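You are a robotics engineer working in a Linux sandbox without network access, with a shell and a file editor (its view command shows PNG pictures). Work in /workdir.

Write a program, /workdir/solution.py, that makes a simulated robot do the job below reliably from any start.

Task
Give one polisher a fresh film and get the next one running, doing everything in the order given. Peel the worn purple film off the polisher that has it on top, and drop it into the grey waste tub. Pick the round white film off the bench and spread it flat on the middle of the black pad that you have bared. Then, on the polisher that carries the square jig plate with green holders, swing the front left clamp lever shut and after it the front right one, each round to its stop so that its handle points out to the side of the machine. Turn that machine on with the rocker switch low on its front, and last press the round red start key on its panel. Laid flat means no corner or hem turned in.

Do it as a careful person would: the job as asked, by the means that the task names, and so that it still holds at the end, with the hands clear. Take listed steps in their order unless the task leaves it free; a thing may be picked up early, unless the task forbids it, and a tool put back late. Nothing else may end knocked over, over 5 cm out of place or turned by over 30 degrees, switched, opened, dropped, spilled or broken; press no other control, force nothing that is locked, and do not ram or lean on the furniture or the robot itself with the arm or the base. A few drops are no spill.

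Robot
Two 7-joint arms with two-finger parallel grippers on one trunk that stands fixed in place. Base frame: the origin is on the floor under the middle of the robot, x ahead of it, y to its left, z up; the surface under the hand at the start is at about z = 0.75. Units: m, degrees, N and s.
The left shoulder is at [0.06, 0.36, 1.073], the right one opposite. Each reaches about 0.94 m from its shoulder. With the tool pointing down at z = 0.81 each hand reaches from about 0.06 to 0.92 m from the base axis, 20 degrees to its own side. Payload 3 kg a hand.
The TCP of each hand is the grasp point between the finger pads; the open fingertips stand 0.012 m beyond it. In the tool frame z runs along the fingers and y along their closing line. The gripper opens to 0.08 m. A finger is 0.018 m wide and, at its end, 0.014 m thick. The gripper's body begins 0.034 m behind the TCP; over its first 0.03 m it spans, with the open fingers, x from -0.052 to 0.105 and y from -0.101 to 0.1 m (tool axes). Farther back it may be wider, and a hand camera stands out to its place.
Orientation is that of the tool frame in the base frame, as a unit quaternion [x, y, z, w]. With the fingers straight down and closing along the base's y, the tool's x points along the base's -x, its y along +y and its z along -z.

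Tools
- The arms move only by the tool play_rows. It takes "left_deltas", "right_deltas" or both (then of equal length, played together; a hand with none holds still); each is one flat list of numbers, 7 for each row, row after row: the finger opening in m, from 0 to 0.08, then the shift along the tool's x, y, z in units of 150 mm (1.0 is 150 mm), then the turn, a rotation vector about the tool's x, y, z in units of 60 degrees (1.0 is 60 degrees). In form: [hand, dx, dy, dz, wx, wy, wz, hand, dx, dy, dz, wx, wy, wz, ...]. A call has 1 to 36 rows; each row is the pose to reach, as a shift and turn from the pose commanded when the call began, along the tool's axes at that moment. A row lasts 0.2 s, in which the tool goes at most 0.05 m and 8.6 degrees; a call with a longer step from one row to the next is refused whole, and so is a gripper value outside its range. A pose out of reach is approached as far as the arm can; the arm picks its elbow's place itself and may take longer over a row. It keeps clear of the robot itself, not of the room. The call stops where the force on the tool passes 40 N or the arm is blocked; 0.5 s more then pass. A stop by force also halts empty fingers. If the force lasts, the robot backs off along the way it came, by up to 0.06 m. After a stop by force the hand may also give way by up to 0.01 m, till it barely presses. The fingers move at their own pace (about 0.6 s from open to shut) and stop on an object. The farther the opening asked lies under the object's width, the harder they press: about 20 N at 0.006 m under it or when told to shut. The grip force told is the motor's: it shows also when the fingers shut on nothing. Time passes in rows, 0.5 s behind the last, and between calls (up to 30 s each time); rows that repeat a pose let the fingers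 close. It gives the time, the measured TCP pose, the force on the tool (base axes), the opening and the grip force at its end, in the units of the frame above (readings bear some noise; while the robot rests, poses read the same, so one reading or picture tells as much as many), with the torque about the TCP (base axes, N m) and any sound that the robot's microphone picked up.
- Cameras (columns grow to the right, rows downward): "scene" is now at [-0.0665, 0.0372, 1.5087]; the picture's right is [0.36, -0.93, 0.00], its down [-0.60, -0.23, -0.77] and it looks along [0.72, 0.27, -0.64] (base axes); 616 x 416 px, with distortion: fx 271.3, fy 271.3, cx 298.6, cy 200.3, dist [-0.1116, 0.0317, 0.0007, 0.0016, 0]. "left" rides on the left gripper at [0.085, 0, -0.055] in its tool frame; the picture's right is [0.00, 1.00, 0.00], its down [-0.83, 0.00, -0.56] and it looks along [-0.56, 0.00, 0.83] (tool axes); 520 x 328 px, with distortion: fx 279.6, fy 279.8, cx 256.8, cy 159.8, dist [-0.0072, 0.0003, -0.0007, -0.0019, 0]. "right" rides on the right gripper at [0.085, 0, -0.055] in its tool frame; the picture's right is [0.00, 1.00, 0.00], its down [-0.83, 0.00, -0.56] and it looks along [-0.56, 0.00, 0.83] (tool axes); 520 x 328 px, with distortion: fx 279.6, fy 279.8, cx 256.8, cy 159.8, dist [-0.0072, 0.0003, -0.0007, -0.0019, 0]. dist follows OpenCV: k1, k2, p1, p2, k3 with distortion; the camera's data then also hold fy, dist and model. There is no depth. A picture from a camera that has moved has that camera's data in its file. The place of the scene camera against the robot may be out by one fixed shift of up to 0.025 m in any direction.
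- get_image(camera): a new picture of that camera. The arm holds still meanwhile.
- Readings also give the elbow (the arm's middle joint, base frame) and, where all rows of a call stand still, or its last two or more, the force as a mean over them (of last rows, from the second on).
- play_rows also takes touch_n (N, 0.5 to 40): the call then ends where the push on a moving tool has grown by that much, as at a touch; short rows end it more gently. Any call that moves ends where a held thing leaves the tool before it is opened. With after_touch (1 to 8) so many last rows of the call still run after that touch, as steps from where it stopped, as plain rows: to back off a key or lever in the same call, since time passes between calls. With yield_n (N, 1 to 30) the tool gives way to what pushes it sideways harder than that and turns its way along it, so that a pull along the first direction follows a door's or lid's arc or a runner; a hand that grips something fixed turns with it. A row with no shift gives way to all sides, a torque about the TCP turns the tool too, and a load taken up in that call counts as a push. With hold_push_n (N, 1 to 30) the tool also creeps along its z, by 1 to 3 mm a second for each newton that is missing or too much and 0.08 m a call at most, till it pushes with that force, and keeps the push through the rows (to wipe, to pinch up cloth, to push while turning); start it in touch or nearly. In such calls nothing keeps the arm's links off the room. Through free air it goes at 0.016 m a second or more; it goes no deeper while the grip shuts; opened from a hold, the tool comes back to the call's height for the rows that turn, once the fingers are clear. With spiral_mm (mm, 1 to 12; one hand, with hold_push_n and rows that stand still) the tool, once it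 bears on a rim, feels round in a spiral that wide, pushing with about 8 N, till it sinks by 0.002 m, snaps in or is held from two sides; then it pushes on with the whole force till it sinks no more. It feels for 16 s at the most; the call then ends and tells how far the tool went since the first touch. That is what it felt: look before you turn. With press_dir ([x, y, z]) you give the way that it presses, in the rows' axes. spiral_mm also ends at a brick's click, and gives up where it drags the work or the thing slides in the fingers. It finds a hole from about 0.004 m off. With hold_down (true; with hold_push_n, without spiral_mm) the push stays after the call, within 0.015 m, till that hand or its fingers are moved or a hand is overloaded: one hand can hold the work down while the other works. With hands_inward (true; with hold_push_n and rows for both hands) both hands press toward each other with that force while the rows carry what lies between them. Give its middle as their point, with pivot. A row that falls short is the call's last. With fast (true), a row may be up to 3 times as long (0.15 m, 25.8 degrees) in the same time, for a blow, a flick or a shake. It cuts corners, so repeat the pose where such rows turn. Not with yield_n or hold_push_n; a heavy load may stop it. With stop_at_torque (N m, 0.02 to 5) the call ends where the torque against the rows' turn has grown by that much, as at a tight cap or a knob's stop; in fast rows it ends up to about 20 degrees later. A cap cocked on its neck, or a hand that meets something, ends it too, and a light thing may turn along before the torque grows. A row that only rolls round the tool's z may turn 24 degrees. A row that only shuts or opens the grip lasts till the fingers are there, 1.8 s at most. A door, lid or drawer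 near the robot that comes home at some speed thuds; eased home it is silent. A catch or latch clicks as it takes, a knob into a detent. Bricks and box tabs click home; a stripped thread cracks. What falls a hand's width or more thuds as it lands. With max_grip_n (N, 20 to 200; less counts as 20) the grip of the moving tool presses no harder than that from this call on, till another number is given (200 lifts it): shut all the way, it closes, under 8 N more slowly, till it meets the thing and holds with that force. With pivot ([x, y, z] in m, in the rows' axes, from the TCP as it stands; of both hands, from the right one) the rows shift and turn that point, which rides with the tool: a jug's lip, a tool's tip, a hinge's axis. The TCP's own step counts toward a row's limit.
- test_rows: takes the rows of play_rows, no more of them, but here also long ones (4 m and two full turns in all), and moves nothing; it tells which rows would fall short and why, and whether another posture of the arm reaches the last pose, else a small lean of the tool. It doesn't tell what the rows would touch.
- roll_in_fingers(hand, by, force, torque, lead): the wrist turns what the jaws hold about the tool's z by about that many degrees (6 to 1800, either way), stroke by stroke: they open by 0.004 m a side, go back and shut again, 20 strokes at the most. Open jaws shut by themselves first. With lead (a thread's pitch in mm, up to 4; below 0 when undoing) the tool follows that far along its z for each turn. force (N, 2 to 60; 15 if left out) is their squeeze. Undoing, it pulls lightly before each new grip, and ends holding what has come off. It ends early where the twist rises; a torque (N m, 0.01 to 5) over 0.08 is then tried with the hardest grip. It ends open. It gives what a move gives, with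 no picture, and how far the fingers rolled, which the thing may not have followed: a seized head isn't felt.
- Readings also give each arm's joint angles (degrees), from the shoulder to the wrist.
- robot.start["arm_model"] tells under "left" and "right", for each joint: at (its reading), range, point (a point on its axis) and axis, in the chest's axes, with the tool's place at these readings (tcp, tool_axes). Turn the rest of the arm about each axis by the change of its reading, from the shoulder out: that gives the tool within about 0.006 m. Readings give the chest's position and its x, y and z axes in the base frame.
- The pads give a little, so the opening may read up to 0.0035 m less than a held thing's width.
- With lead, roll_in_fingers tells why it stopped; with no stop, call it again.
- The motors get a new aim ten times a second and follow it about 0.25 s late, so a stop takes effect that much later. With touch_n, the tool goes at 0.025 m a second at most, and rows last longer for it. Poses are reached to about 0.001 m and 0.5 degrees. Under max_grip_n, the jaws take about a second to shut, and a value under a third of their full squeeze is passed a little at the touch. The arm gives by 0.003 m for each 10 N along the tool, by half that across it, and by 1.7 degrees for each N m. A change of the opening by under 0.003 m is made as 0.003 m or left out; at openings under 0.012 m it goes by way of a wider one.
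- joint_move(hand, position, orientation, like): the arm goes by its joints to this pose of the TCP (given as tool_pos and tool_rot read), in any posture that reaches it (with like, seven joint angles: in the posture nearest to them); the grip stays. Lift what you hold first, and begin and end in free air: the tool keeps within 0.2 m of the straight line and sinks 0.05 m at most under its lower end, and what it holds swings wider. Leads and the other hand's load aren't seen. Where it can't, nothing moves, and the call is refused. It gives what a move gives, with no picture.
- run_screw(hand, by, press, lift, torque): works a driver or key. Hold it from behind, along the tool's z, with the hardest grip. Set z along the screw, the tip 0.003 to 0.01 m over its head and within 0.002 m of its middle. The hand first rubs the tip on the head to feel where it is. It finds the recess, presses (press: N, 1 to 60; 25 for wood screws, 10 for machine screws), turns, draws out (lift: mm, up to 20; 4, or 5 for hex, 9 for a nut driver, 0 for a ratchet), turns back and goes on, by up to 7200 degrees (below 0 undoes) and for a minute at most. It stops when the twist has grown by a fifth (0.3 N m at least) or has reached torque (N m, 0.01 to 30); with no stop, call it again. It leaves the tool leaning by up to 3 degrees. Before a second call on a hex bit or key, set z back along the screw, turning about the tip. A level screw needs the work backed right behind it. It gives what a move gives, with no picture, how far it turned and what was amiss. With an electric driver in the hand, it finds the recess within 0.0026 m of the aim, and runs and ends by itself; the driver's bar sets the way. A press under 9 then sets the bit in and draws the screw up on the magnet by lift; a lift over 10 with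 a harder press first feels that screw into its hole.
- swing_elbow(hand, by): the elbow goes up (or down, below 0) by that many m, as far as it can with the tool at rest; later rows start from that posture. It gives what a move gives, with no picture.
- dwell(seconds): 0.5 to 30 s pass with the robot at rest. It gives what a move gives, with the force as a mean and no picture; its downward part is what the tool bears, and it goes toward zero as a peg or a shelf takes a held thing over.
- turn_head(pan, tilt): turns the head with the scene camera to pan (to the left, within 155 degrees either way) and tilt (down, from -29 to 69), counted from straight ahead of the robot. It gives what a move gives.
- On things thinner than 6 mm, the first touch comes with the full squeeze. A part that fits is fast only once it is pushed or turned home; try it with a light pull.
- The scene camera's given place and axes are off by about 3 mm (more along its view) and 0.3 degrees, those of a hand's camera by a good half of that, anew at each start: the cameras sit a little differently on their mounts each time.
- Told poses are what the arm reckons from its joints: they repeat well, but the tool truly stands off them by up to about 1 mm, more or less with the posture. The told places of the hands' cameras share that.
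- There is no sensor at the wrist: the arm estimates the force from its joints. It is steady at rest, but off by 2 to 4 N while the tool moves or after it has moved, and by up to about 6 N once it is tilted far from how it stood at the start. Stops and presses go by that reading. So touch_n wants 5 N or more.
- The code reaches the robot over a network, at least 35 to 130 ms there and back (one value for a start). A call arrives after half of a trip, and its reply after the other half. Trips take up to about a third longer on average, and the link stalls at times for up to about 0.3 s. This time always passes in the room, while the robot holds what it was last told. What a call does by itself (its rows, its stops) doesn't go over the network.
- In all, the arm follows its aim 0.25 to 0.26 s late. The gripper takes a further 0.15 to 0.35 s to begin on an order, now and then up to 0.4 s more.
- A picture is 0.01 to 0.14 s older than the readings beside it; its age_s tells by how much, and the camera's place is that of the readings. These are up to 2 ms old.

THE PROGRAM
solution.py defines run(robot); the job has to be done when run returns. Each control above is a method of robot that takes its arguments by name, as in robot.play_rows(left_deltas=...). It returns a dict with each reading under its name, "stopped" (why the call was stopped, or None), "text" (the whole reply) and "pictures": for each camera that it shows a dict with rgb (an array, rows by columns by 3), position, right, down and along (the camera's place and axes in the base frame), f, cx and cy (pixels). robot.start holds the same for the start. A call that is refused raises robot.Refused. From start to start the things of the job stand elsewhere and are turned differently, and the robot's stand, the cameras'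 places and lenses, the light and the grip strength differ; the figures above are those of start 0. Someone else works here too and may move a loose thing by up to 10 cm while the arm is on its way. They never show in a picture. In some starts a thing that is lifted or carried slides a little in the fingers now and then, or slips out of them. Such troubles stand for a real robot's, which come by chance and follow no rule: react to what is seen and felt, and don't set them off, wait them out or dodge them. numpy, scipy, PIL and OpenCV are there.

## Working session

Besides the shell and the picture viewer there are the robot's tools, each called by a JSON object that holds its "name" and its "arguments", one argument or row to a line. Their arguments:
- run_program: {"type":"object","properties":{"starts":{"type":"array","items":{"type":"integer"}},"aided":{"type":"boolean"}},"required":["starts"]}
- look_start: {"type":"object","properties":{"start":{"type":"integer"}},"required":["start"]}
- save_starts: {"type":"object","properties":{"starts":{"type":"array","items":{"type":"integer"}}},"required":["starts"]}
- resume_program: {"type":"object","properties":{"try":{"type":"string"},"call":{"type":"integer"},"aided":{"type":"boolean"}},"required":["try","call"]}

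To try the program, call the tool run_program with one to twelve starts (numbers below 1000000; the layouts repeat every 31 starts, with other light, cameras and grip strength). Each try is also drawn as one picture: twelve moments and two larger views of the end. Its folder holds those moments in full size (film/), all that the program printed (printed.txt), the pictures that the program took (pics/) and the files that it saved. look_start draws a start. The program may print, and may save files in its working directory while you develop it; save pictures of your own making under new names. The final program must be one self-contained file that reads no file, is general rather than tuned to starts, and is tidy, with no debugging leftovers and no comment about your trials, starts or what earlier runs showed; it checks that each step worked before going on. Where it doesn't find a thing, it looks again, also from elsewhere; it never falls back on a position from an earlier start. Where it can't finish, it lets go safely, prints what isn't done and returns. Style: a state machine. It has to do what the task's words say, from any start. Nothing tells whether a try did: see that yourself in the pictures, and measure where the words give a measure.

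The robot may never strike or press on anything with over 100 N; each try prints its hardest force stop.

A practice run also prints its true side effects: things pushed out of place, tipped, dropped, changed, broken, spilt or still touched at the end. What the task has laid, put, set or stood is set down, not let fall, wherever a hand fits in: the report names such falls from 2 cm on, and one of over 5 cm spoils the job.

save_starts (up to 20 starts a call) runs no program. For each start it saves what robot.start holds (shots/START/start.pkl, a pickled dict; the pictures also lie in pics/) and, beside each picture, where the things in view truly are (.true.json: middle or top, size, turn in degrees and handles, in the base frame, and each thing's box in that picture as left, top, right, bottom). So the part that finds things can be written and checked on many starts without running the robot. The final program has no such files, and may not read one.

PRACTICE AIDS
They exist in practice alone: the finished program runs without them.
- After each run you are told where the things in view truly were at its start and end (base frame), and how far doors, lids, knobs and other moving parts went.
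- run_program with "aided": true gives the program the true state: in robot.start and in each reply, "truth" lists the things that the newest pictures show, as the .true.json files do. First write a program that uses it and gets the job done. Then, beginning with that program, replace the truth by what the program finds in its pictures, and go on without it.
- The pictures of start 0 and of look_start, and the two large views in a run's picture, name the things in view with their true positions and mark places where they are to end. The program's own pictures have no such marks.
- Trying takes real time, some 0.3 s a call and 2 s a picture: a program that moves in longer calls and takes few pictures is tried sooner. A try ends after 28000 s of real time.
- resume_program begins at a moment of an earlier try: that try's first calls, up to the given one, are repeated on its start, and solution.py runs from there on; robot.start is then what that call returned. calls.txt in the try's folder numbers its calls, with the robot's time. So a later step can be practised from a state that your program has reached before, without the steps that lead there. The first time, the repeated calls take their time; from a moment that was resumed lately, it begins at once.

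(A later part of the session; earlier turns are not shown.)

{"name": "run_program", "arguments": {
  "starts": [22,5,2],
  "aided": true
}}

```text
start 22: the program crashed; ended at 22 s after 16 calls; force stops 0; side effects: none; picture: runs/024_start22/film.png
truly, at the start (base frame, m): polishing film middle [0.562, 0.469, 1.019], its own corners [[0.517, 0.514, 1.019], [0.517, 0.424, 1.019], [0.607, 0.424, 1.019], [0.607, 0.514, 1.019]], 100% lying open; waste water tub middle [0.265, 0.184, 0.8], turned -104.0 degrees; polishing film middle [0.29, 0.45, 0.75], its own corners [[0.245, 0.495, 0.75], [0.245, 0.405, 0.75], [0.335, 0.405, 0.75], [0.335, 0.495, 0.75]], 100% lying open; first polisher pad seat top [0.562, 0.469, 1.019], turned -90.0 degrees; front left clamp lever middle [0.458, 0.064, 1.043], turned to 115.0 degrees (shut 0.0, open 115.0); front right clamp lever middle [0.452, -0.112, 1.043], turned to 115.0 degrees (shut 0.0, open 115.0); mains switch middle [0.389, -0.102, 0.785], turned to -12.0 degrees (shut -12.0, open 12.0); start key middle [0.409, -0.075, 0.87], slid to -0.0 (shut 0.0, open 0.001); front right clamp lever middle [0.447, 0.374, 1.043], turned to 112.0 degrees (shut 0.0, open 115.0); front left clamp lever middle [0.451, 0.551, 1.043], turned to 115.0 degrees (shut 0.0, open 115.0); rubber polishing pad middle [0.562, 0.469, 1.016], turned -90.0 degrees; platen middle [0.562, 0.469, 1.008], turned to -0.0 degrees (shut 0.0, open 360.0); back right clamp lever middle [0.663, 0.376, 1.043], turned to 115.0 degrees (shut 0.0, open 115.0); back left clamp lever middle [0.66, 0.553, 1.043], turned to 115.0 degrees (shut 0.0, open 115.0); green-holder polishing jig middle [0.561, -0.022, 1.029], turned -91.0 degrees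; back right clamp lever middle [0.651, -0.131, 1.043], turned to 0.0 degrees (shut 0.0, open 115.0)
truly, at the end (base frame, m): polishing film middle [0.562, 0.469, 1.019], its own corners [[0.517, 0.514, 1.019], [0.517, 0.424, 1.019], [0.607, 0.424, 1.019], [0.607, 0.514, 1.019]], 100% lying open; waste water tub middle [0.265, 0.184, 0.8], turned -104.0 degrees; polishing film middle [0.29, 0.45, 0.75], its own corners [[0.245, 0.495, 0.75], [0.245, 0.405, 0.75], [0.335, 0.405, 0.75], [0.335, 0.495, 0.75]], 100% lying open; first polisher pad seat top [0.562, 0.469, 1.019], turned -90.0 degrees; front left clamp lever middle [0.458, 0.064, 1.043], turned to 115.0 degrees (shut 0.0, open 115.0); front right clamp lever middle [0.452, -0.112, 1.043], turned to 115.0 degrees (shut 0.0, open 115.0); mains switch middle [0.389, -0.102, 0.785], turned to -12.0 degrees (shut -12.0, open 12.0); start key middle [0.409, -0.075, 0.87], slid to -0.0 (shut 0.0, open 0.001); jog key middle [0.404, 0.456, 0.87], slid to -0.0 (shut 0.0, open 0.001); clear key middle [0.404, 0.434, 0.87], slid to -0.0 (shut 0.0, open 0.001); down key middle [0.404, 0.479, 0.87], slid to -0.0 (shut 0.0, open 0.001); start key middle [0.404, 0.412, 0.87], slid to -0.0 (shut 0.0, open 0.001); up key middle [0.404, 0.501, 0.87], slid to -0.0 (shut 0.0, open 0.001); mains switch middle [0.384, 0.384, 0.785], turned to 12.0 degrees (shut -12.0, open 12.0); mode key middle [0.404, 0.524, 0.87], slid to -0.0 (shut 0.0, open 0.001); first fibre polisher middle [0.53, 0.466, 0.912], turned -90.0 degrees
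truly, parts that move: front left clamp lever turns from 0 (shut) to 115 (open) degrees: 115 at the start, 115 to 115 on the way, 115 at the end; front right clamp lever turns from 0 (shut) to 115 (open) degrees: 115 at the start, 115 to 115 on the way, 115 at the end; mains switch turns from -12 (shut) to 12 (open) degrees: -12 at the start, -12 to -12 on the way, -12 at the end; start key slides from 0 (shut) to 1 (open) mm: -0 at the start, -0 to -0 on the way, -0 at the end; front right clamp lever turns from 0 (shut) to 115 (open) degrees: 112 at the start, 112 to 112 on the way, 112 at the end; front left clamp lever turns from 0 (shut) to 115 (open) degrees: 115 at the start, 115 to 115 on the way, 115 at the end; platen turns from 0 (shut) to 360 (open) degrees: -0 at the start, -0 to -0 on the way, -0 at the end; back right clamp lever turns from 0 (shut) to 115 (open) degrees: 115 at the start, 115 to 115 on the way, 115 at the end
Traceback (most recent call last):
  File "solution.py", line 790, in run
    job.come_down(c); st('down')
    ~~~~~~~~~~~~~^^^
  File "solution.py", line 488, in come_down
    self.left.move(point + 0.05 * UP, self.upright(self.first), step=0.02)
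    ~~~~~~~~~~~~~~^^^^^^^^^^^^^^^^^^^^^^^^^^^^^^^^^^^^^^^^^^^^^^^^^^^^^^^^
  File "solution.py", line 277, in move
    raise Trouble(f"the {self.side} hand cannot reach {np.round(position, 3)}")
<run_path>.Trouble: the left hand cannot reach [0.291 0.451 0.8  ]

start 5: the program ran to its end; ended at 69 s after 51 calls; force stops 0; side effects: none; picture: runs/024_start5/film.png
truly, at the start (base frame, m): polishing film middle [0.662, 0.419, 1.019], its own corners [[0.617, 0.464, 1.019], [0.617, 0.374, 1.019], [0.707, 0.374, 1.019], [0.707, 0.464, 1.019]], 100% lying open; waste water tub middle [0.359, 0.064, 0.8], turned 3.0 degrees; polishing film middle [0.39, 0.4, 0.75], its own corners [[0.345, 0.445, 0.75], [0.345, 0.355, 0.75], [0.435, 0.355, 0.75], [0.435, 0.445, 0.75]], 100% lying open; first polisher pad seat top [0.662, 0.419, 1.019], turned -90.0 degrees; front left clamp lever middle [0.558, 0.014, 1.043], turned to 115.0 degrees (shut 0.0, open 115.0); front right clamp lever middle [0.552, -0.162, 1.043], turned to 115.0 degrees (shut 0.0, open 115.0); mains switch middle [0.489, -0.152, 0.785], turned to -12.0 degrees (shut -12.0, open 12.0); start key middle [0.509, -0.125, 0.87], slid to -0.0 (shut 0.0, open 0.001); green-holder polishing jig middle [0.661, -0.073, 1.029], turned -91.0 degrees; back right clamp lever middle [0.751, -0.181, 1.043], turned to 0.0 degrees (shut 0.0, open 115.0); front right clamp lever middle [0.547, 0.324, 1.043], turned to 112.0 degrees (shut 0.0, open 115.0); back left clamp lever middle [0.758, 0.034, 1.043], turned to 0.0 degrees (shut 0.0, open 115.0); front left clamp lever middle [0.551, 0.501, 1.043], turned to 115.0 degrees (shut 0.0, open 115.0); rubber polishing pad middle [0.662, 0.419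, 1.016], turned -90.0 degrees; back right clamp lever middle [0.763, 0.325, 1.043], turned to 115.0 degrees (shut 0.0, open 115.0); platen middle [0.662, 0.419, 1.008], turned to -0.0 degrees (shut 0.0, open 360.0)
truly, at the end (base frame, m): polishing film middle [0.662, 0.419, 1.019], its own corners [[0.617, 0.464, 1.019], [0.617, 0.374, 1.019], [0.707, 0.374, 1.019], [0.707, 0.464, 1.019]], 100% lying open; waste water tub middle [0.359, 0.064, 0.8], turned 3.0 degrees; polishing film middle [0.391, 0.399, 0.75], its own corners [[0.346, 0.444, 0.75], [0.346, 0.355, 0.75], [0.436, 0.354, 0.75], [0.436, 0.444, 0.75]], 100% lying open; first polisher pad seat top [0.662, 0.419, 1.019], turned -90.0 degrees; front left clamp lever middle [0.558, 0.014, 1.043], turned to 115.0 degrees (shut 0.0, open 115.0); front right clamp lever middle [0.552, -0.162, 1.043], turned to 115.0 degrees (shut 0.0, open 115.0); mains switch middle [0.489, -0.152, 0.785], turned to -12.0 degrees (shut -12.0, open 12.0); start key middle [0.509, -0.125, 0.87], slid to -0.0 (shut 0.0, open 0.001); front right clamp lever middle [0.547, 0.324, 1.043], turned to 112.0 degrees (shut 0.0, open 115.0); front left clamp lever middle [0.551, 0.501, 1.043], turned to 115.0 degrees (shut 0.0, open 115.0); rubber polishing pad middle [0.662, 0.419, 1.016], turned -90.0 degrees; platen middle [0.662, 0.419, 1.008], turned to -0.0 degrees (shut 0.0, open 360.0); start key middle [0.504, 0.361, 0.87], slid to -0.0 (shut 0.0, open 0.001); clear key middle [0.504, 0.384, 0.87], slid to -0.0 (shut 0.0, open 0.001); jog key middle [0.504, 0.406, 0.87], slid to -0.0 (shut 0.0, open 0.001); down key middle [0.504, 0.429, 0.87], slid to -0.0 (shut 0.0, open 0.001)
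truly, parts that move: front left clamp lever turns from 0 (shut) to 115 (open) degrees: 115 at the start, 115 to 115 on the way, 115 at the end; front right clamp lever turns from 0 (shut) to 115 (open) degrees: 115 at the start, 115 to 115 on the way, 115 at the end; mains switch turns from -12 (shut) to 12 (open) degrees: -12 at the start, -12 to -12 on the way, -12 at the end; start key slides from 0 (shut) to 1 (open) mm: -0 at the start, -0 to -0 on the way, -0 at the end; back right clamp lever turns from 0 (shut) to 115 (open) degrees: 0 at the start, 0 to 0 on the way, 0 at the end; front right clamp lever turns from 0 (shut) to 115 (open) degrees: 112 at the start, 112 to 112 on the way, 112 at the end; back left clamp lever turns from 0 (shut) to 115 (open) degrees: 0 at the start, 0 to 115 on the way, 115 at the end; front left clamp lever turns from 0 (shut) to 115 (open) degrees: 115 at the start, 115 to 115 on the way, 115 at the end

start 2: the program crashed; ended at 24 s after 16 calls; force stops 0; side effects: none; picture: runs/024_start2/film.png
truly, at the start (base frame, m): polishing film middle [0.612, 0.419, 1.019], its own corners [[0.567, 0.464, 1.019], [0.567, 0.374, 1.019], [0.657, 0.374, 1.019], [0.657, 0.464, 1.019]], 100% lying open; waste water tub middle [0.309, 0.083, 0.8], turned 88.0 degrees; polishing film middle [0.34, 0.4, 0.75], its own corners [[0.295, 0.445, 0.75], [0.295, 0.355, 0.75], [0.385, 0.355, 0.75], [0.385, 0.445, 0.75]], 100% lying open; first polisher pad seat top [0.612, 0.419, 1.019], turned -90.0 degrees; front left clamp lever middle [0.508, 0.014, 1.043], turned to 115.0 degrees (shut 0.0, open 115.0); front right clamp lever middle [0.502, -0.162, 1.043], turned to 115.0 degrees (shut 0.0, open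 115.0); mains switch middle [0.439, -0.152, 0.785], turned to -12.0 degrees (shut -12.0, open 12.0); start key middle [0.459, -0.125, 0.87], slid to -0.0 (shut 0.0, open 0.001); green-holder polishing jig middle [0.611, -0.072, 1.029], turned -91.0 degrees; front right clamp lever middle [0.497, 0.324, 1.043], turned to 112.0 degrees (shut 0.0, open 115.0); back right clamp lever middle [0.713, 0.326, 1.043], turned to 115.0 degrees (shut 0.0, open 115.0); platen middle [0.618, -0.069, 1.008], turned to 0.0 degrees (shut 0.0, open 360.0); rubber polishing pad middle [0.612, 0.419, 1.016], turned -90.0 degrees; front left clamp lever middle [0.501, 0.501, 1.043], turned to 115.0 degrees (shut 0.0, open 115.0); platen middle [0.612, 0.419, 1.008], turned to -0.0 degrees (shut 0.0, open 360.0); back right clamp lever middle [0.701, -0.181, 1.043], turned to 0.0 degrees (shut 0.0, open 115.0)
truly, at the end (base frame, m): polishing film middle [0.612, 0.419, 1.019], its own corners [[0.567, 0.464, 1.019], [0.567, 0.374, 1.019], [0.657, 0.374, 1.019], [0.657, 0.464, 1.019]], 100% lying open; waste water tub middle [0.309, 0.083, 0.8], turned 88.0 degrees; polishing film middle [0.34, 0.4, 0.75], its own corners [[0.295, 0.445, 0.75], [0.295, 0.355, 0.75], [0.385, 0.355, 0.75], [0.385, 0.445, 0.75]], 100% lying open; first polisher pad seat top [0.612, 0.419, 1.019], turned -90.0 degrees; front left clamp lever middle [0.508, 0.014, 1.043], turned to 115.0 degrees (shut 0.0, open 115.0); front right clamp lever middle [0.502, -0.162, 1.043], turned to 115.0 degrees (shut 0.0, open 115.0); mains switch middle [0.439, -0.152, 0.785], turned to -12.0 degrees (shut -12.0, open 12.0); start key middle [0.459, -0.125, 0.87], slid to -0.0 (shut 0.0, open 0.001); mains switch middle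 [0.434, 0.334, 0.785], turned to 12.0 degrees (shut -12.0, open 12.0); jog key middle [0.454, 0.406, 0.87], slid to -0.0 (shut 0.0, open 0.001); clear key middle [0.454, 0.384, 0.87], slid to -0.0 (shut 0.0, open 0.001); down key middle [0.454, 0.429, 0.87], slid to -0.0 (shut 0.0, open 0.001); start key middle [0.454, 0.362, 0.87], slid to -0.0 (shut 0.0, open 0.001); up key middle [0.454, 0.451, 0.87], slid to -0.0 (shut 0.0, open 0.001); mode key middle [0.454, 0.474, 0.87], slid to -0.0 (shut 0.0, open 0.001); masking tape roll middle [0.494, 0.223, 0.76], turned -60.0 degrees
truly, parts that move: front left clamp lever turns from 0 (shut) to 115 (open) degrees: 115 at the start, 115 to 115 on the way, 115 at the end; front right clamp lever turns from 0 (shut) to 115 (open) degrees: 115 at the start, 115 to 115 on the way, 115 at the end; mains switch turns from -12 (shut) to 12 (open) degrees: -12 at the start, -12 to -12 on the way, -12 at the end; start key slides from 0 (shut) to 1 (open) mm: -0 at the start, -0 to -0 on the way, -0 at the end; front right clamp lever turns from 0 (shut) to 115 (open) degrees: 112 at the start, 112 to 112 on the way, 112 at the end; back right clamp lever turns from 0 (shut) to 115 (open) degrees: 115 at the start, 115 to 115 on the way, 115 at the end; platen turns from 0 (shut) to 360 (open) degrees: 0 at the start, 0 to 0 on the way, 0 at the end; front left clamp lever turns from 0 (shut) to 115 (open) degrees: 115 at the start, 115 to 115 on the way, 115 at the end
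Traceback (most recent call last):
  File "solution.py", line 790, in run
    job.come_down(c); st('down')
    ~~~~~~~~~~~~~^^^
  File "solution.py", line 488, in come_down
    self.left.move(point + 0.05 * UP, self.upright(self.first), step=0.02)
    ~~~~~~~~~~~~~~^^^^^^^^^^^^^^^^^^^^^^^^^^^^^^^^^^^^^^^^^^^^^^^^^^^^^^^^
  File "solution.py", line 277, in move
    raise Trouble(f"the {self.side} hand cannot reach {np.round(position, 3)}")
<run_path>.Trouble: the left hand cannot reach [0.341 0.4   0.8  ]
```

```bash
cd /workdir && for s in 22 5 2; do echo == $s; grep -h "^X" runs/024_start$s/log.txt | cut -c1-260; done
```

```text
== 22
X view [-6, -37, 1, 150, -1, 87, -5] [-0.0681, 0.3429, 1.373] [0.3278, 0.3892, 1.0793]
X above [-12, -27, -10, 163, -4, 69, -17] [-0.017, 0.3579, 1.3899] [0.2907, 0.4508, 0.9501]
X swung [55, -95, -74, 155, -56, 114, 38] [-0.0529, 0.6659, 1.066] [0.2916, 0.4505, 0.9499]
X {'stopped': None, 'clock': 17.0, 'head pan, tilt': [20.1, 38.0]}
== 5
X view [2, -19, 0, 135, 1, 84, 2] [0.033, 0.3611, 1.398] [0.4251, 0.3365, 1.0797]
X above [-1, -24, -5, 162, -2, 48, -4] [0.0051, 0.366, 1.3951] [0.3874, 0.3985, 0.9503]
X swung [71, -92, -74, 154, -71, 102, 47] [0.036, 0.6862, 1.0799] [0.3885, 0.3982, 0.9499]
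X {'stopped': None, 'clock': 18.1, 'head pan, tilt': [19.9, 38.1]}
X down [68, -79, -102, 159, -98, 75, 47] [0.0188, 0.682, 1.112] [0.3886, 0.3981, 0.7997]
X z0.3 3 3.7/4 3.7/4 | z0.1 5 4.4/4 4.4/4 | z0.1 9 8.8/9 8.8/9
X touched [70, -79, -107, 157, -102, 73, 48] [0.028, 0.683, 1.107] [0.3882, 0.398, 0.7756]
X z0.4 6 5.6/5 5.6/6 | z0.2 5 5.3/5 5.3/5 | z0.1 10 9.7/10 9.7/10
X touched [70, -79, -107, 157, -102, 73, 48] [0.0291, 0.6831, 1.107] [0.388, 0.3985, 0.7743]
X pad [103, -60, -73, 100, -58, 99, 31] [0.201, 0.598, 1.2481] [0.6301, 0.4183, 1.1435]
X park [79, -67, -45, 128, -43, 105, 44] [0.0699, 0.6349, 1.2482] [0.4252, 0.366, 1.2005]
X back [21, -36, -16, 132, -9, 83, 9] [-0.049, 0.427, 1.3741] [0.4255, 0.3661, 1.2004]
== 2
X view [1, -28, 1, 142, 1, 85, 2] [-0.0159, 0.3592, 1.391] [0.3786, 0.3384, 1.0805]
X above [-3, -26, -5, 162, -2, 60, -6] [-0.0082, 0.363, 1.3918] [0.3414, 0.3999, 0.9498]
X swung [69, -94, -73, 155, -63, 110, 49] [0.0251, 0.685, 1.0689] [0.3414, 0.4001, 0.9492]
X {'stopped': None, 'clock': 17.6, 'head pan, tilt': [20.0, 38.0]}
```

```bash
cd /workdir; ls; wc -l src/*.py dev/*; cat dev/build.sh; cat src/a_head.py src/c_arm.py src/e_run.py
```

```text
__pycache__
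dev
pics
runs
shots
solution.py
src
src_v1
start0
     58 src/a_head.py
    124 src/b_vision.py
    119 src/c_arm.py
    424 src/d_job.py
      2 src/e_run.py
      3 dev/build.sh
     30 dev/cam.py
     13 dev/e1.py
     37 dev/e10.py
     18 dev/e11.py
     64 dev/e12.py
     25 dev/e2.py
     30 dev/e3.py
     10 dev/e4.py
     28 dev/e5.py
     26 dev/e6.py
     27 dev/e7.py
     32 dev/e8.py
     45 dev/e9.py
     45 dev/kin.py
     57 dev/lib0.py
     26 dev/lib1.py
     55 dev/log.py
   6705 dev/m1.png
   5252 dev/m2.png
      7 dev/mk.py
     14 dev/mont.py
     13 dev/summ.py
      9 dev/t1.py
     20 dev/t10.py
     16 dev/t2.py
     26 dev/t20.py
     12 dev/t21.py
     13 dev/t22.py
     11 dev/t23.py
     25 dev/t24.py
     17 dev/t25.py
     22 dev/t3.py
     18 dev/t4.py
      8 dev/t5.py
      8 dev/t6.py
     24 dev/t7.py
     17 dev/t8.py
     10 dev/t9.py
     16 dev/truth.py
     13 dev/vis.py
     33 dev/x1.py
     24 dev/x2.py
     22 dev/x3.py
     23 dev/x4.py
     27 dev/x5.py
  13703 total
#!/bin/bash
# build.sh [extra files]: the program, with development files behind it if given
cd /workdir; cat src/a_head.py src/b_vision.py src/c_arm.py src/d_job.py src/e_run.py "$@" > solution.py; python3 -m py_compile solution.py && python3 -c "exec(open('/workdir/solution.py').read().replace(\"open('log.txt', 'w')\",\"open('/dev/null','w')\"))" && echo built
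"""Change the film on one polisher, then clamp, switch on and start the one with the jig.

The job is a state machine (class Job). Every place is measured in the pictures of the
run itself; the constants below are the sizes of the things and of the hand, in metres.
A thing's place is (x, y, z, yaw in degrees). A polisher's frame lies on the floor under
its middle, with x pointing away from its panel.
"""
import collections
import enum
import itertools

import cv2
import numpy as np
from scipy import ndimage
from scipy.spatial.transform import Rotation

BENCH_Z = 0.75
FILM_RADIUS = 0.0635
TUB_HALF = np.array([0.08, 0.065])
TUB_RIM_Z = 0.85

PAD_Z = 1.019
JIG_Z = 1.038
FRONT_X = -0.175
PANEL_MIDDLE = np.array([-0.1388, -0.001, 0.8936])
PANEL_HALF = np.array([0.078, 0.0445])
PANEL_UP = np.array([0.426, 0.0, 0.905])

UP = np.array([0.0, 0.0, 1.0])


def vec(*values):
    return np.array(values, float)


def turn(axis, degrees):
    return Rotation.from_euler(axis, degrees, degrees=True).as_matrix()


def to_base(place, point):
    """A point given in the frame of a thing, in the base frame."""
    return place[:3] + np.asarray(point, float) @ turn("z", place[3]).T


def to_local(place, point):
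    """A point given in the base frame, in the frame of a thing."""
    return (np.asarray(point, float) - place[:3]) @ turn("z", place[3])


def grid(*axes):
    return np.array(list(itertools.product(*axes)), float)


def span(half, step):
    count = int(round(half / step))
    return np.arange(-count, count + 1) * step


# ---------------------------------------------------------------- moving

DOWN = np.diag([-1.0, 1.0, -1.0])
OPEN = 0.08
TIP_LENGTH = 0.0132
LEFT_SHOULDER = vec(0.06, 0.36, 0)
HAND_BODY = np.vstack([
    grid([-0.033, 0.033], span(0.102, 0.017), [-0.034, -0.07, -0.11]),
    grid([-0.052], [-0.03, 0.03], [-0.05, -0.11]),
    grid([0.06, 0.105], [-0.03, 0.03], [-0.045, -0.1]),
])

Box = collections.namedtuple("Box", "place low high")


class Trouble(Exception):
    """A step went wrong; the text says how."""


def clearance(boxes, position, rotation):
    """The least distance between the body of a hand at this pose and any of the boxes."""
    points = position + HAND_BODY @ rotation.T
    least = np.inf
    for box in boxes:
        local = to_local(box.place, points)
        beyond = np.maximum(box.low - local, local - box.high)
        distances = np.linalg.norm(np.maximum(beyond, 0), axis=1) + np.minimum(beyond.max(axis=1), 0)
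        least = min(least, distances.min())
    return least


def shoulder_distance(point):
    return np.linalg.norm((point - LEFT_SHOULDER)[:2])


def reaching_down(point, yaw, upright_beyond):
    """The left tool pointing down, with the wrist leaning outward where the shoulder is near."""
    distance = shoulder_distance(point)
    lean = np.radians(np.clip((upright_beyond - distance) * 220, 0, 25))
    axis = np.cross(UP, point - LEFT_SHOULDER) / distance
    return Rotation.from_rotvec(lean * axis).as_matrix() @ turn("z", yaw) @ DOWN


class Arm:
    """One arm with its gripper and its camera."""

    def __init__(self, robot, side):
        self.robot, self.side, self.grip, self.clicks = robot, side, OPEN, 0
        self.note(robot.start)

    def note(self, reply):
        self.position = np.array(reply[self.side + "_tool_pos"], float)
        self.rotation = Rotation.from_quat(reply[self.side + "_tool_rot"]).as_matrix()
        self.gap = reply[self.side + "_finger_gap"]
        self.clicks += "click" in reply["text"]
        return reply

    def look(self):
        return View(self.robot.get_image(camera=self.side)["pictures"][self.side])

    def play(self, poses, **options):
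        deltas = []
        for position, rotation in poses:
            shift = self.rotation.T @ (position - self.position) / 0.15
            twist = Rotation.from_matrix(self.rotation.T @ rotation).as_rotvec(degrees=True) / 60
            deltas += [float(value) for value in (self.grip, *shift, *twist)]
        return self.note(self.robot.play_rows(**{self.side + "_deltas": deltas}, **options))

    def follow(self, poses, step=0.04, **options):
        """Go through these poses in straight lines, until something stops the arm."""
        rows = [(self.position, self.rotation)]
        for position, rotation in poses:
            start, facing = rows[-1]
            twist = Rotation.from_matrix(facing.T @ rotation).as_rotvec()
            count = int(max(np.linalg.norm(position - start) / step, np.degrees(np.linalg.norm(twist)) / 7)) + 1
            for share in np.arange(1, count + 1) / count:
                rows.append((start + share * (position - start), facing @ Rotation.from_rotvec(share * twist).as_matrix()))
        rows.append(rows[-1])
        for first in range(1, len(rows), 36):
            reply = self.play(rows[first:first + 36], **options)
            if reply["stopped"]:
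                break
        return reply

    def move(self, position, rotation=None, step=0.04, slack=0.004, **options):
        """Go straight to a pose through free air, and make sure of having got there."""
        rotation = self.rotation if rotation is None else rotation
        for _ in range(3):
            stopped = self.follow([(position, rotation)], step, **options)["stopped"]
            if stopped and "left the tool" not in stopped:
                raise Trouble(f"the {self.side} hand met something on its way")
            tilt = np.degrees(Rotation.from_matrix(self.rotation.T @ rotation).magnitude())
            if np.linalg.norm(self.position - position) < slack and tilt < 600 * slack:
                return
        raise Trouble(f"the {self.side} hand cannot reach {np.round(position, 3)}")

    def shift(self, offset, grip=None, rows=1):
        """Shift the commanded pose, so that a push that is on the tool stays on it."""
        self.grip = self.grip if grip is None else grip
        self.play([(self.position + share * offset, self.rotation) for share in np.arange(1, rows + 1) / rows])

        self.shift(np.zeros(3), opening)

    def bear_on(self, point, force):
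        """Set the fingertips on the level surface at point, a millimetre at a time, until they press this hard."""
        self.move(point + (TIP_LENGTH + 0.004) * UP, step=0.01, touch_n=15)
        least = np.inf
        for _ in range(16):
            reply = self.play([(self.position - 0.001 * UP, self.rotation)] * 3)
            if reply["stopped"]:
                return
            push = reply[self.side + "_mean force"][2]
            least = min(least, push)
            if push - least > force:
                return
        raise Trouble("the fingertips found nothing to bear on")


def run(robot):
    Job(robot).run()
```

```bash
cd /workdir; cat src/b_vision.py
```

```text
# ---------------------------------------------------------------- seeing

Outline = collections.namedtuple("Outline", "points normals tangents polarity contrast turns")


def disc_outline(radius, polarity, contrast):
    angles = np.linspace(0, 2 * np.pi, 48, endpoint=False)
    normals = np.stack([np.cos(angles), np.sin(angles), 0 * angles], axis=1)
    return Outline(radius * normals, normals, np.cross(UP, normals), polarity, contrast, False)


def rectangle_outline(middle, axes, half, polarity, contrast):
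    points, normals, tangents = [], [], []
    for (across, along), side, share in itertools.product([(0, 1), (1, 0)], (-1, 1), np.linspace(-0.8, 0.8, 10)):
        points.append(middle + side * half[across] * axes[across] + share * half[along] * axes[along])
        normals.append(side * axes[across])
        tangents.append(axes[along])
    return Outline(np.array(points), np.array(normals), np.array(tangents), polarity, contrast, True)


FILM = disc_outline(FILM_RADIUS, 1, 0.15)
TUB = rectangle_outline(np.zeros(3), np.eye(3), TUB_HALF - 0.006, -1, 0.15)
PANEL = rectangle_outline(PANEL_MIDDLE, [vec(0, 1, 0), PANEL_UP], PANEL_HALF, 1, 0.4)


class View:
    """One picture with its camera."""

    def __init__(self, picture):
        self.eye = np.array(picture["position"], float)
        self.axes = np.array([picture["right"], picture["down"], picture["along"]], float)
        self.focal = vec(picture["f"], picture.get("fy", picture["f"]))
        self.centre = vec(picture["cx"], picture["cy"])
        self.distortion = np.array(picture.get("dist", np.zeros(5)), float)
        rgb = cv2.GaussianBlur(np.asarray(picture["rgb"], np.float32), (0, 0), 0.8)
        red, green, blue = np.moveaxis(np.log(rgb + 15), 2, 0)
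        self.brightness = green
        self.paleness = 2 * blue - red
        self.purple = ((blue - green > 0.24) & (red - green > -0.09) & (blue - red > 0.1)).astype(np.float32)
        self.green = ((green - red > 0.35) & (green - blue > 0.1)).astype(np.float32)
        self.red = ((red - green > 0.5) & (red - blue > 0.5)).astype(np.float32)
        # The tub's thin light rim, widened so that a coarse search cannot step over it.
        self.rims = cv2.dilate(green, np.ones((5, 5), np.uint8))
        self.rims[cv2.dilate(self.purple, np.ones((9, 9), np.uint8)) > 0] = np.nan

    def pixels(self, points):
        local = (np.asarray(points, float) - self.eye) @ self.axes.T
        depth = np.where(local[..., 2] > 0.01, local[..., 2], np.nan)
        x, y = local[..., 0] / depth, local[..., 1] / depth
        k1, k2, p1, p2, k3 = self.distortion
        r2 = x * x + y * y
        radial = 1 + r2 * (k1 + r2 * (k2 + r2 * k3))
        u = x * radial + 2 * p1 * x * y + p2 * (r2 + 2 * x * x)
        v = y * radial + p1 * (r2 + 2 * y * y) + 2 * p2 * x * y
        return np.stack([u, v], axis=-1) * self.focal + self.centre

    def on_level(self, pixels, z):
        """Where the rays through these pixels meet the level z."""
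        matrix = np.array([[self.focal[0], 0, self.centre[0]], [0, self.focal[1], self.centre[1]], [0, 0, 1]])
        flat = cv2.undistortPoints(np.asarray(pixels, float).reshape(-1, 1, 2), matrix, self.distortion)
        rays = np.insert(flat.reshape(-1, 2), 2, 1, axis=1) @ self.axes
        return self.eye + rays * (z - self.eye[2]) / np.minimum(rays[:, 2:], -1e-3)

    def sample(self, layer, points):
        """The values of a layer where these points show; NaN outside the picture."""
        pixels = np.nan_to_num(self.pixels(points), nan=-9.0)
        return ndimage.map_coordinates(layer, [pixels[..., 1], pixels[..., 0]], order=1, cval=np.nan)

    def patches(self, mask, z, join=1):
        """(middle, area, width) of each patch of a mask, taken to lie at the level z."""
        count, labels = cv2.connectedComponents(cv2.dilate(mask.astype(np.uint8), np.ones((join, join), np.uint8)))
        found = []
        for label in np.flatnonzero(np.bincount(labels[mask > 0], minlength=count) >= 25):
            rows, columns = np.nonzero((labels == label) & (mask > 0))
            points = self.on_level(np.stack([columns, rows], axis=1), z)
            depth = (points - self.eye) @ self.axes[2]
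            areas = depth ** 3 / (self.focal.prod() * (self.eye[2] - z))
            found.append((areas @ points / areas.sum(), areas.sum(), np.ptp(points[:, :2], axis=0).max()))
        return sorted(found, key=lambda patch: -patch[1])

    def match(self, layer, outline, places, reach):
        """For each place, the share of an outline along which the layer steps the right way."""
        cos, sin = np.cos(np.radians(places[:, 3:])), np.sin(np.radians(places[:, 3:]))
        sides = []
        for side in (-reach, reach):
            x, y, z = (outline.points + side * outline.normals).T
            points = np.stack([cos * x - sin * y, sin * x + cos * y, 0 * cos + z], axis=-1) + places[:, None, :3]
            sides.append(self.sample(layer, points))
        steps = np.nan_to_num(outline.polarity * (sides[0] - sides[1]))
        return np.tanh(steps / outline.contrast).mean(axis=1)

    def refine(self, layer, outline, place, reach):
        """One least-squares step that moves an outline onto the edges found within reach of it."""
        offsets = span(reach + 0.001, 0.0005)
        across = outline.points[:, None] + offsets[:, None] * outline.normals[:, None]
        profiles = self.sample(layer, to_base(place, across))
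        slopes = np.nan_to_num(outline.polarity * (profiles[:, :-4] - profiles[:, 4:]))
        gaps = offsets[2:-2][np.argmax(slopes, axis=1)]
        trust = np.clip(slopes.max(axis=1) / outline.contrast, 0, 1)
        rotation = turn("z", place[3])
        points, normals = outline.points @ rotation.T, outline.normals @ rotation.T
        sideways = np.cross(outline.tangents @ rotation.T, place[:3] + points - self.eye)
        sideways /= (sideways * normals).sum(axis=1, keepdims=True)
        turning = (sideways * np.cross(UP, points)).sum(axis=1) * outline.turns
        design = np.column_stack([sideways[:, :2], turning * 10, np.ones(len(gaps))])
        change, damping = np.zeros(4), np.diag([0.05, 0.05, 0.05, 1.0])
        for _ in range(6):
            weights = trust / (1 + ((gaps - design @ change) / (reach / 3)) ** 2)
            change = np.linalg.solve(design.T * weights @ design + damping, design.T * weights @ gaps)
        return place + vec(change[0], change[1], 0, np.degrees(change[2] * 10))

    def fit(self, layer, outline, places, spacing):
        """The place, near one of those given, where an outline fits best, and how well it does."""
        coarse = self.match(layer, outline, places, spacing)
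        results = []
        for _ in range(4):
            place = places[np.argmax(coarse)]
            coarse[np.linalg.norm(places[:, :2] - place[:2], axis=1) < 1.5 * spacing] = -1
            for reach in (1.5 * spacing, spacing, 0.004, 0.003):
                place = self.refine(layer, outline, place, reach)
            results.append((place, self.match(layer, outline, place[None], 0.004)[0]))
        return max(results, key=lambda result: result[1])
```

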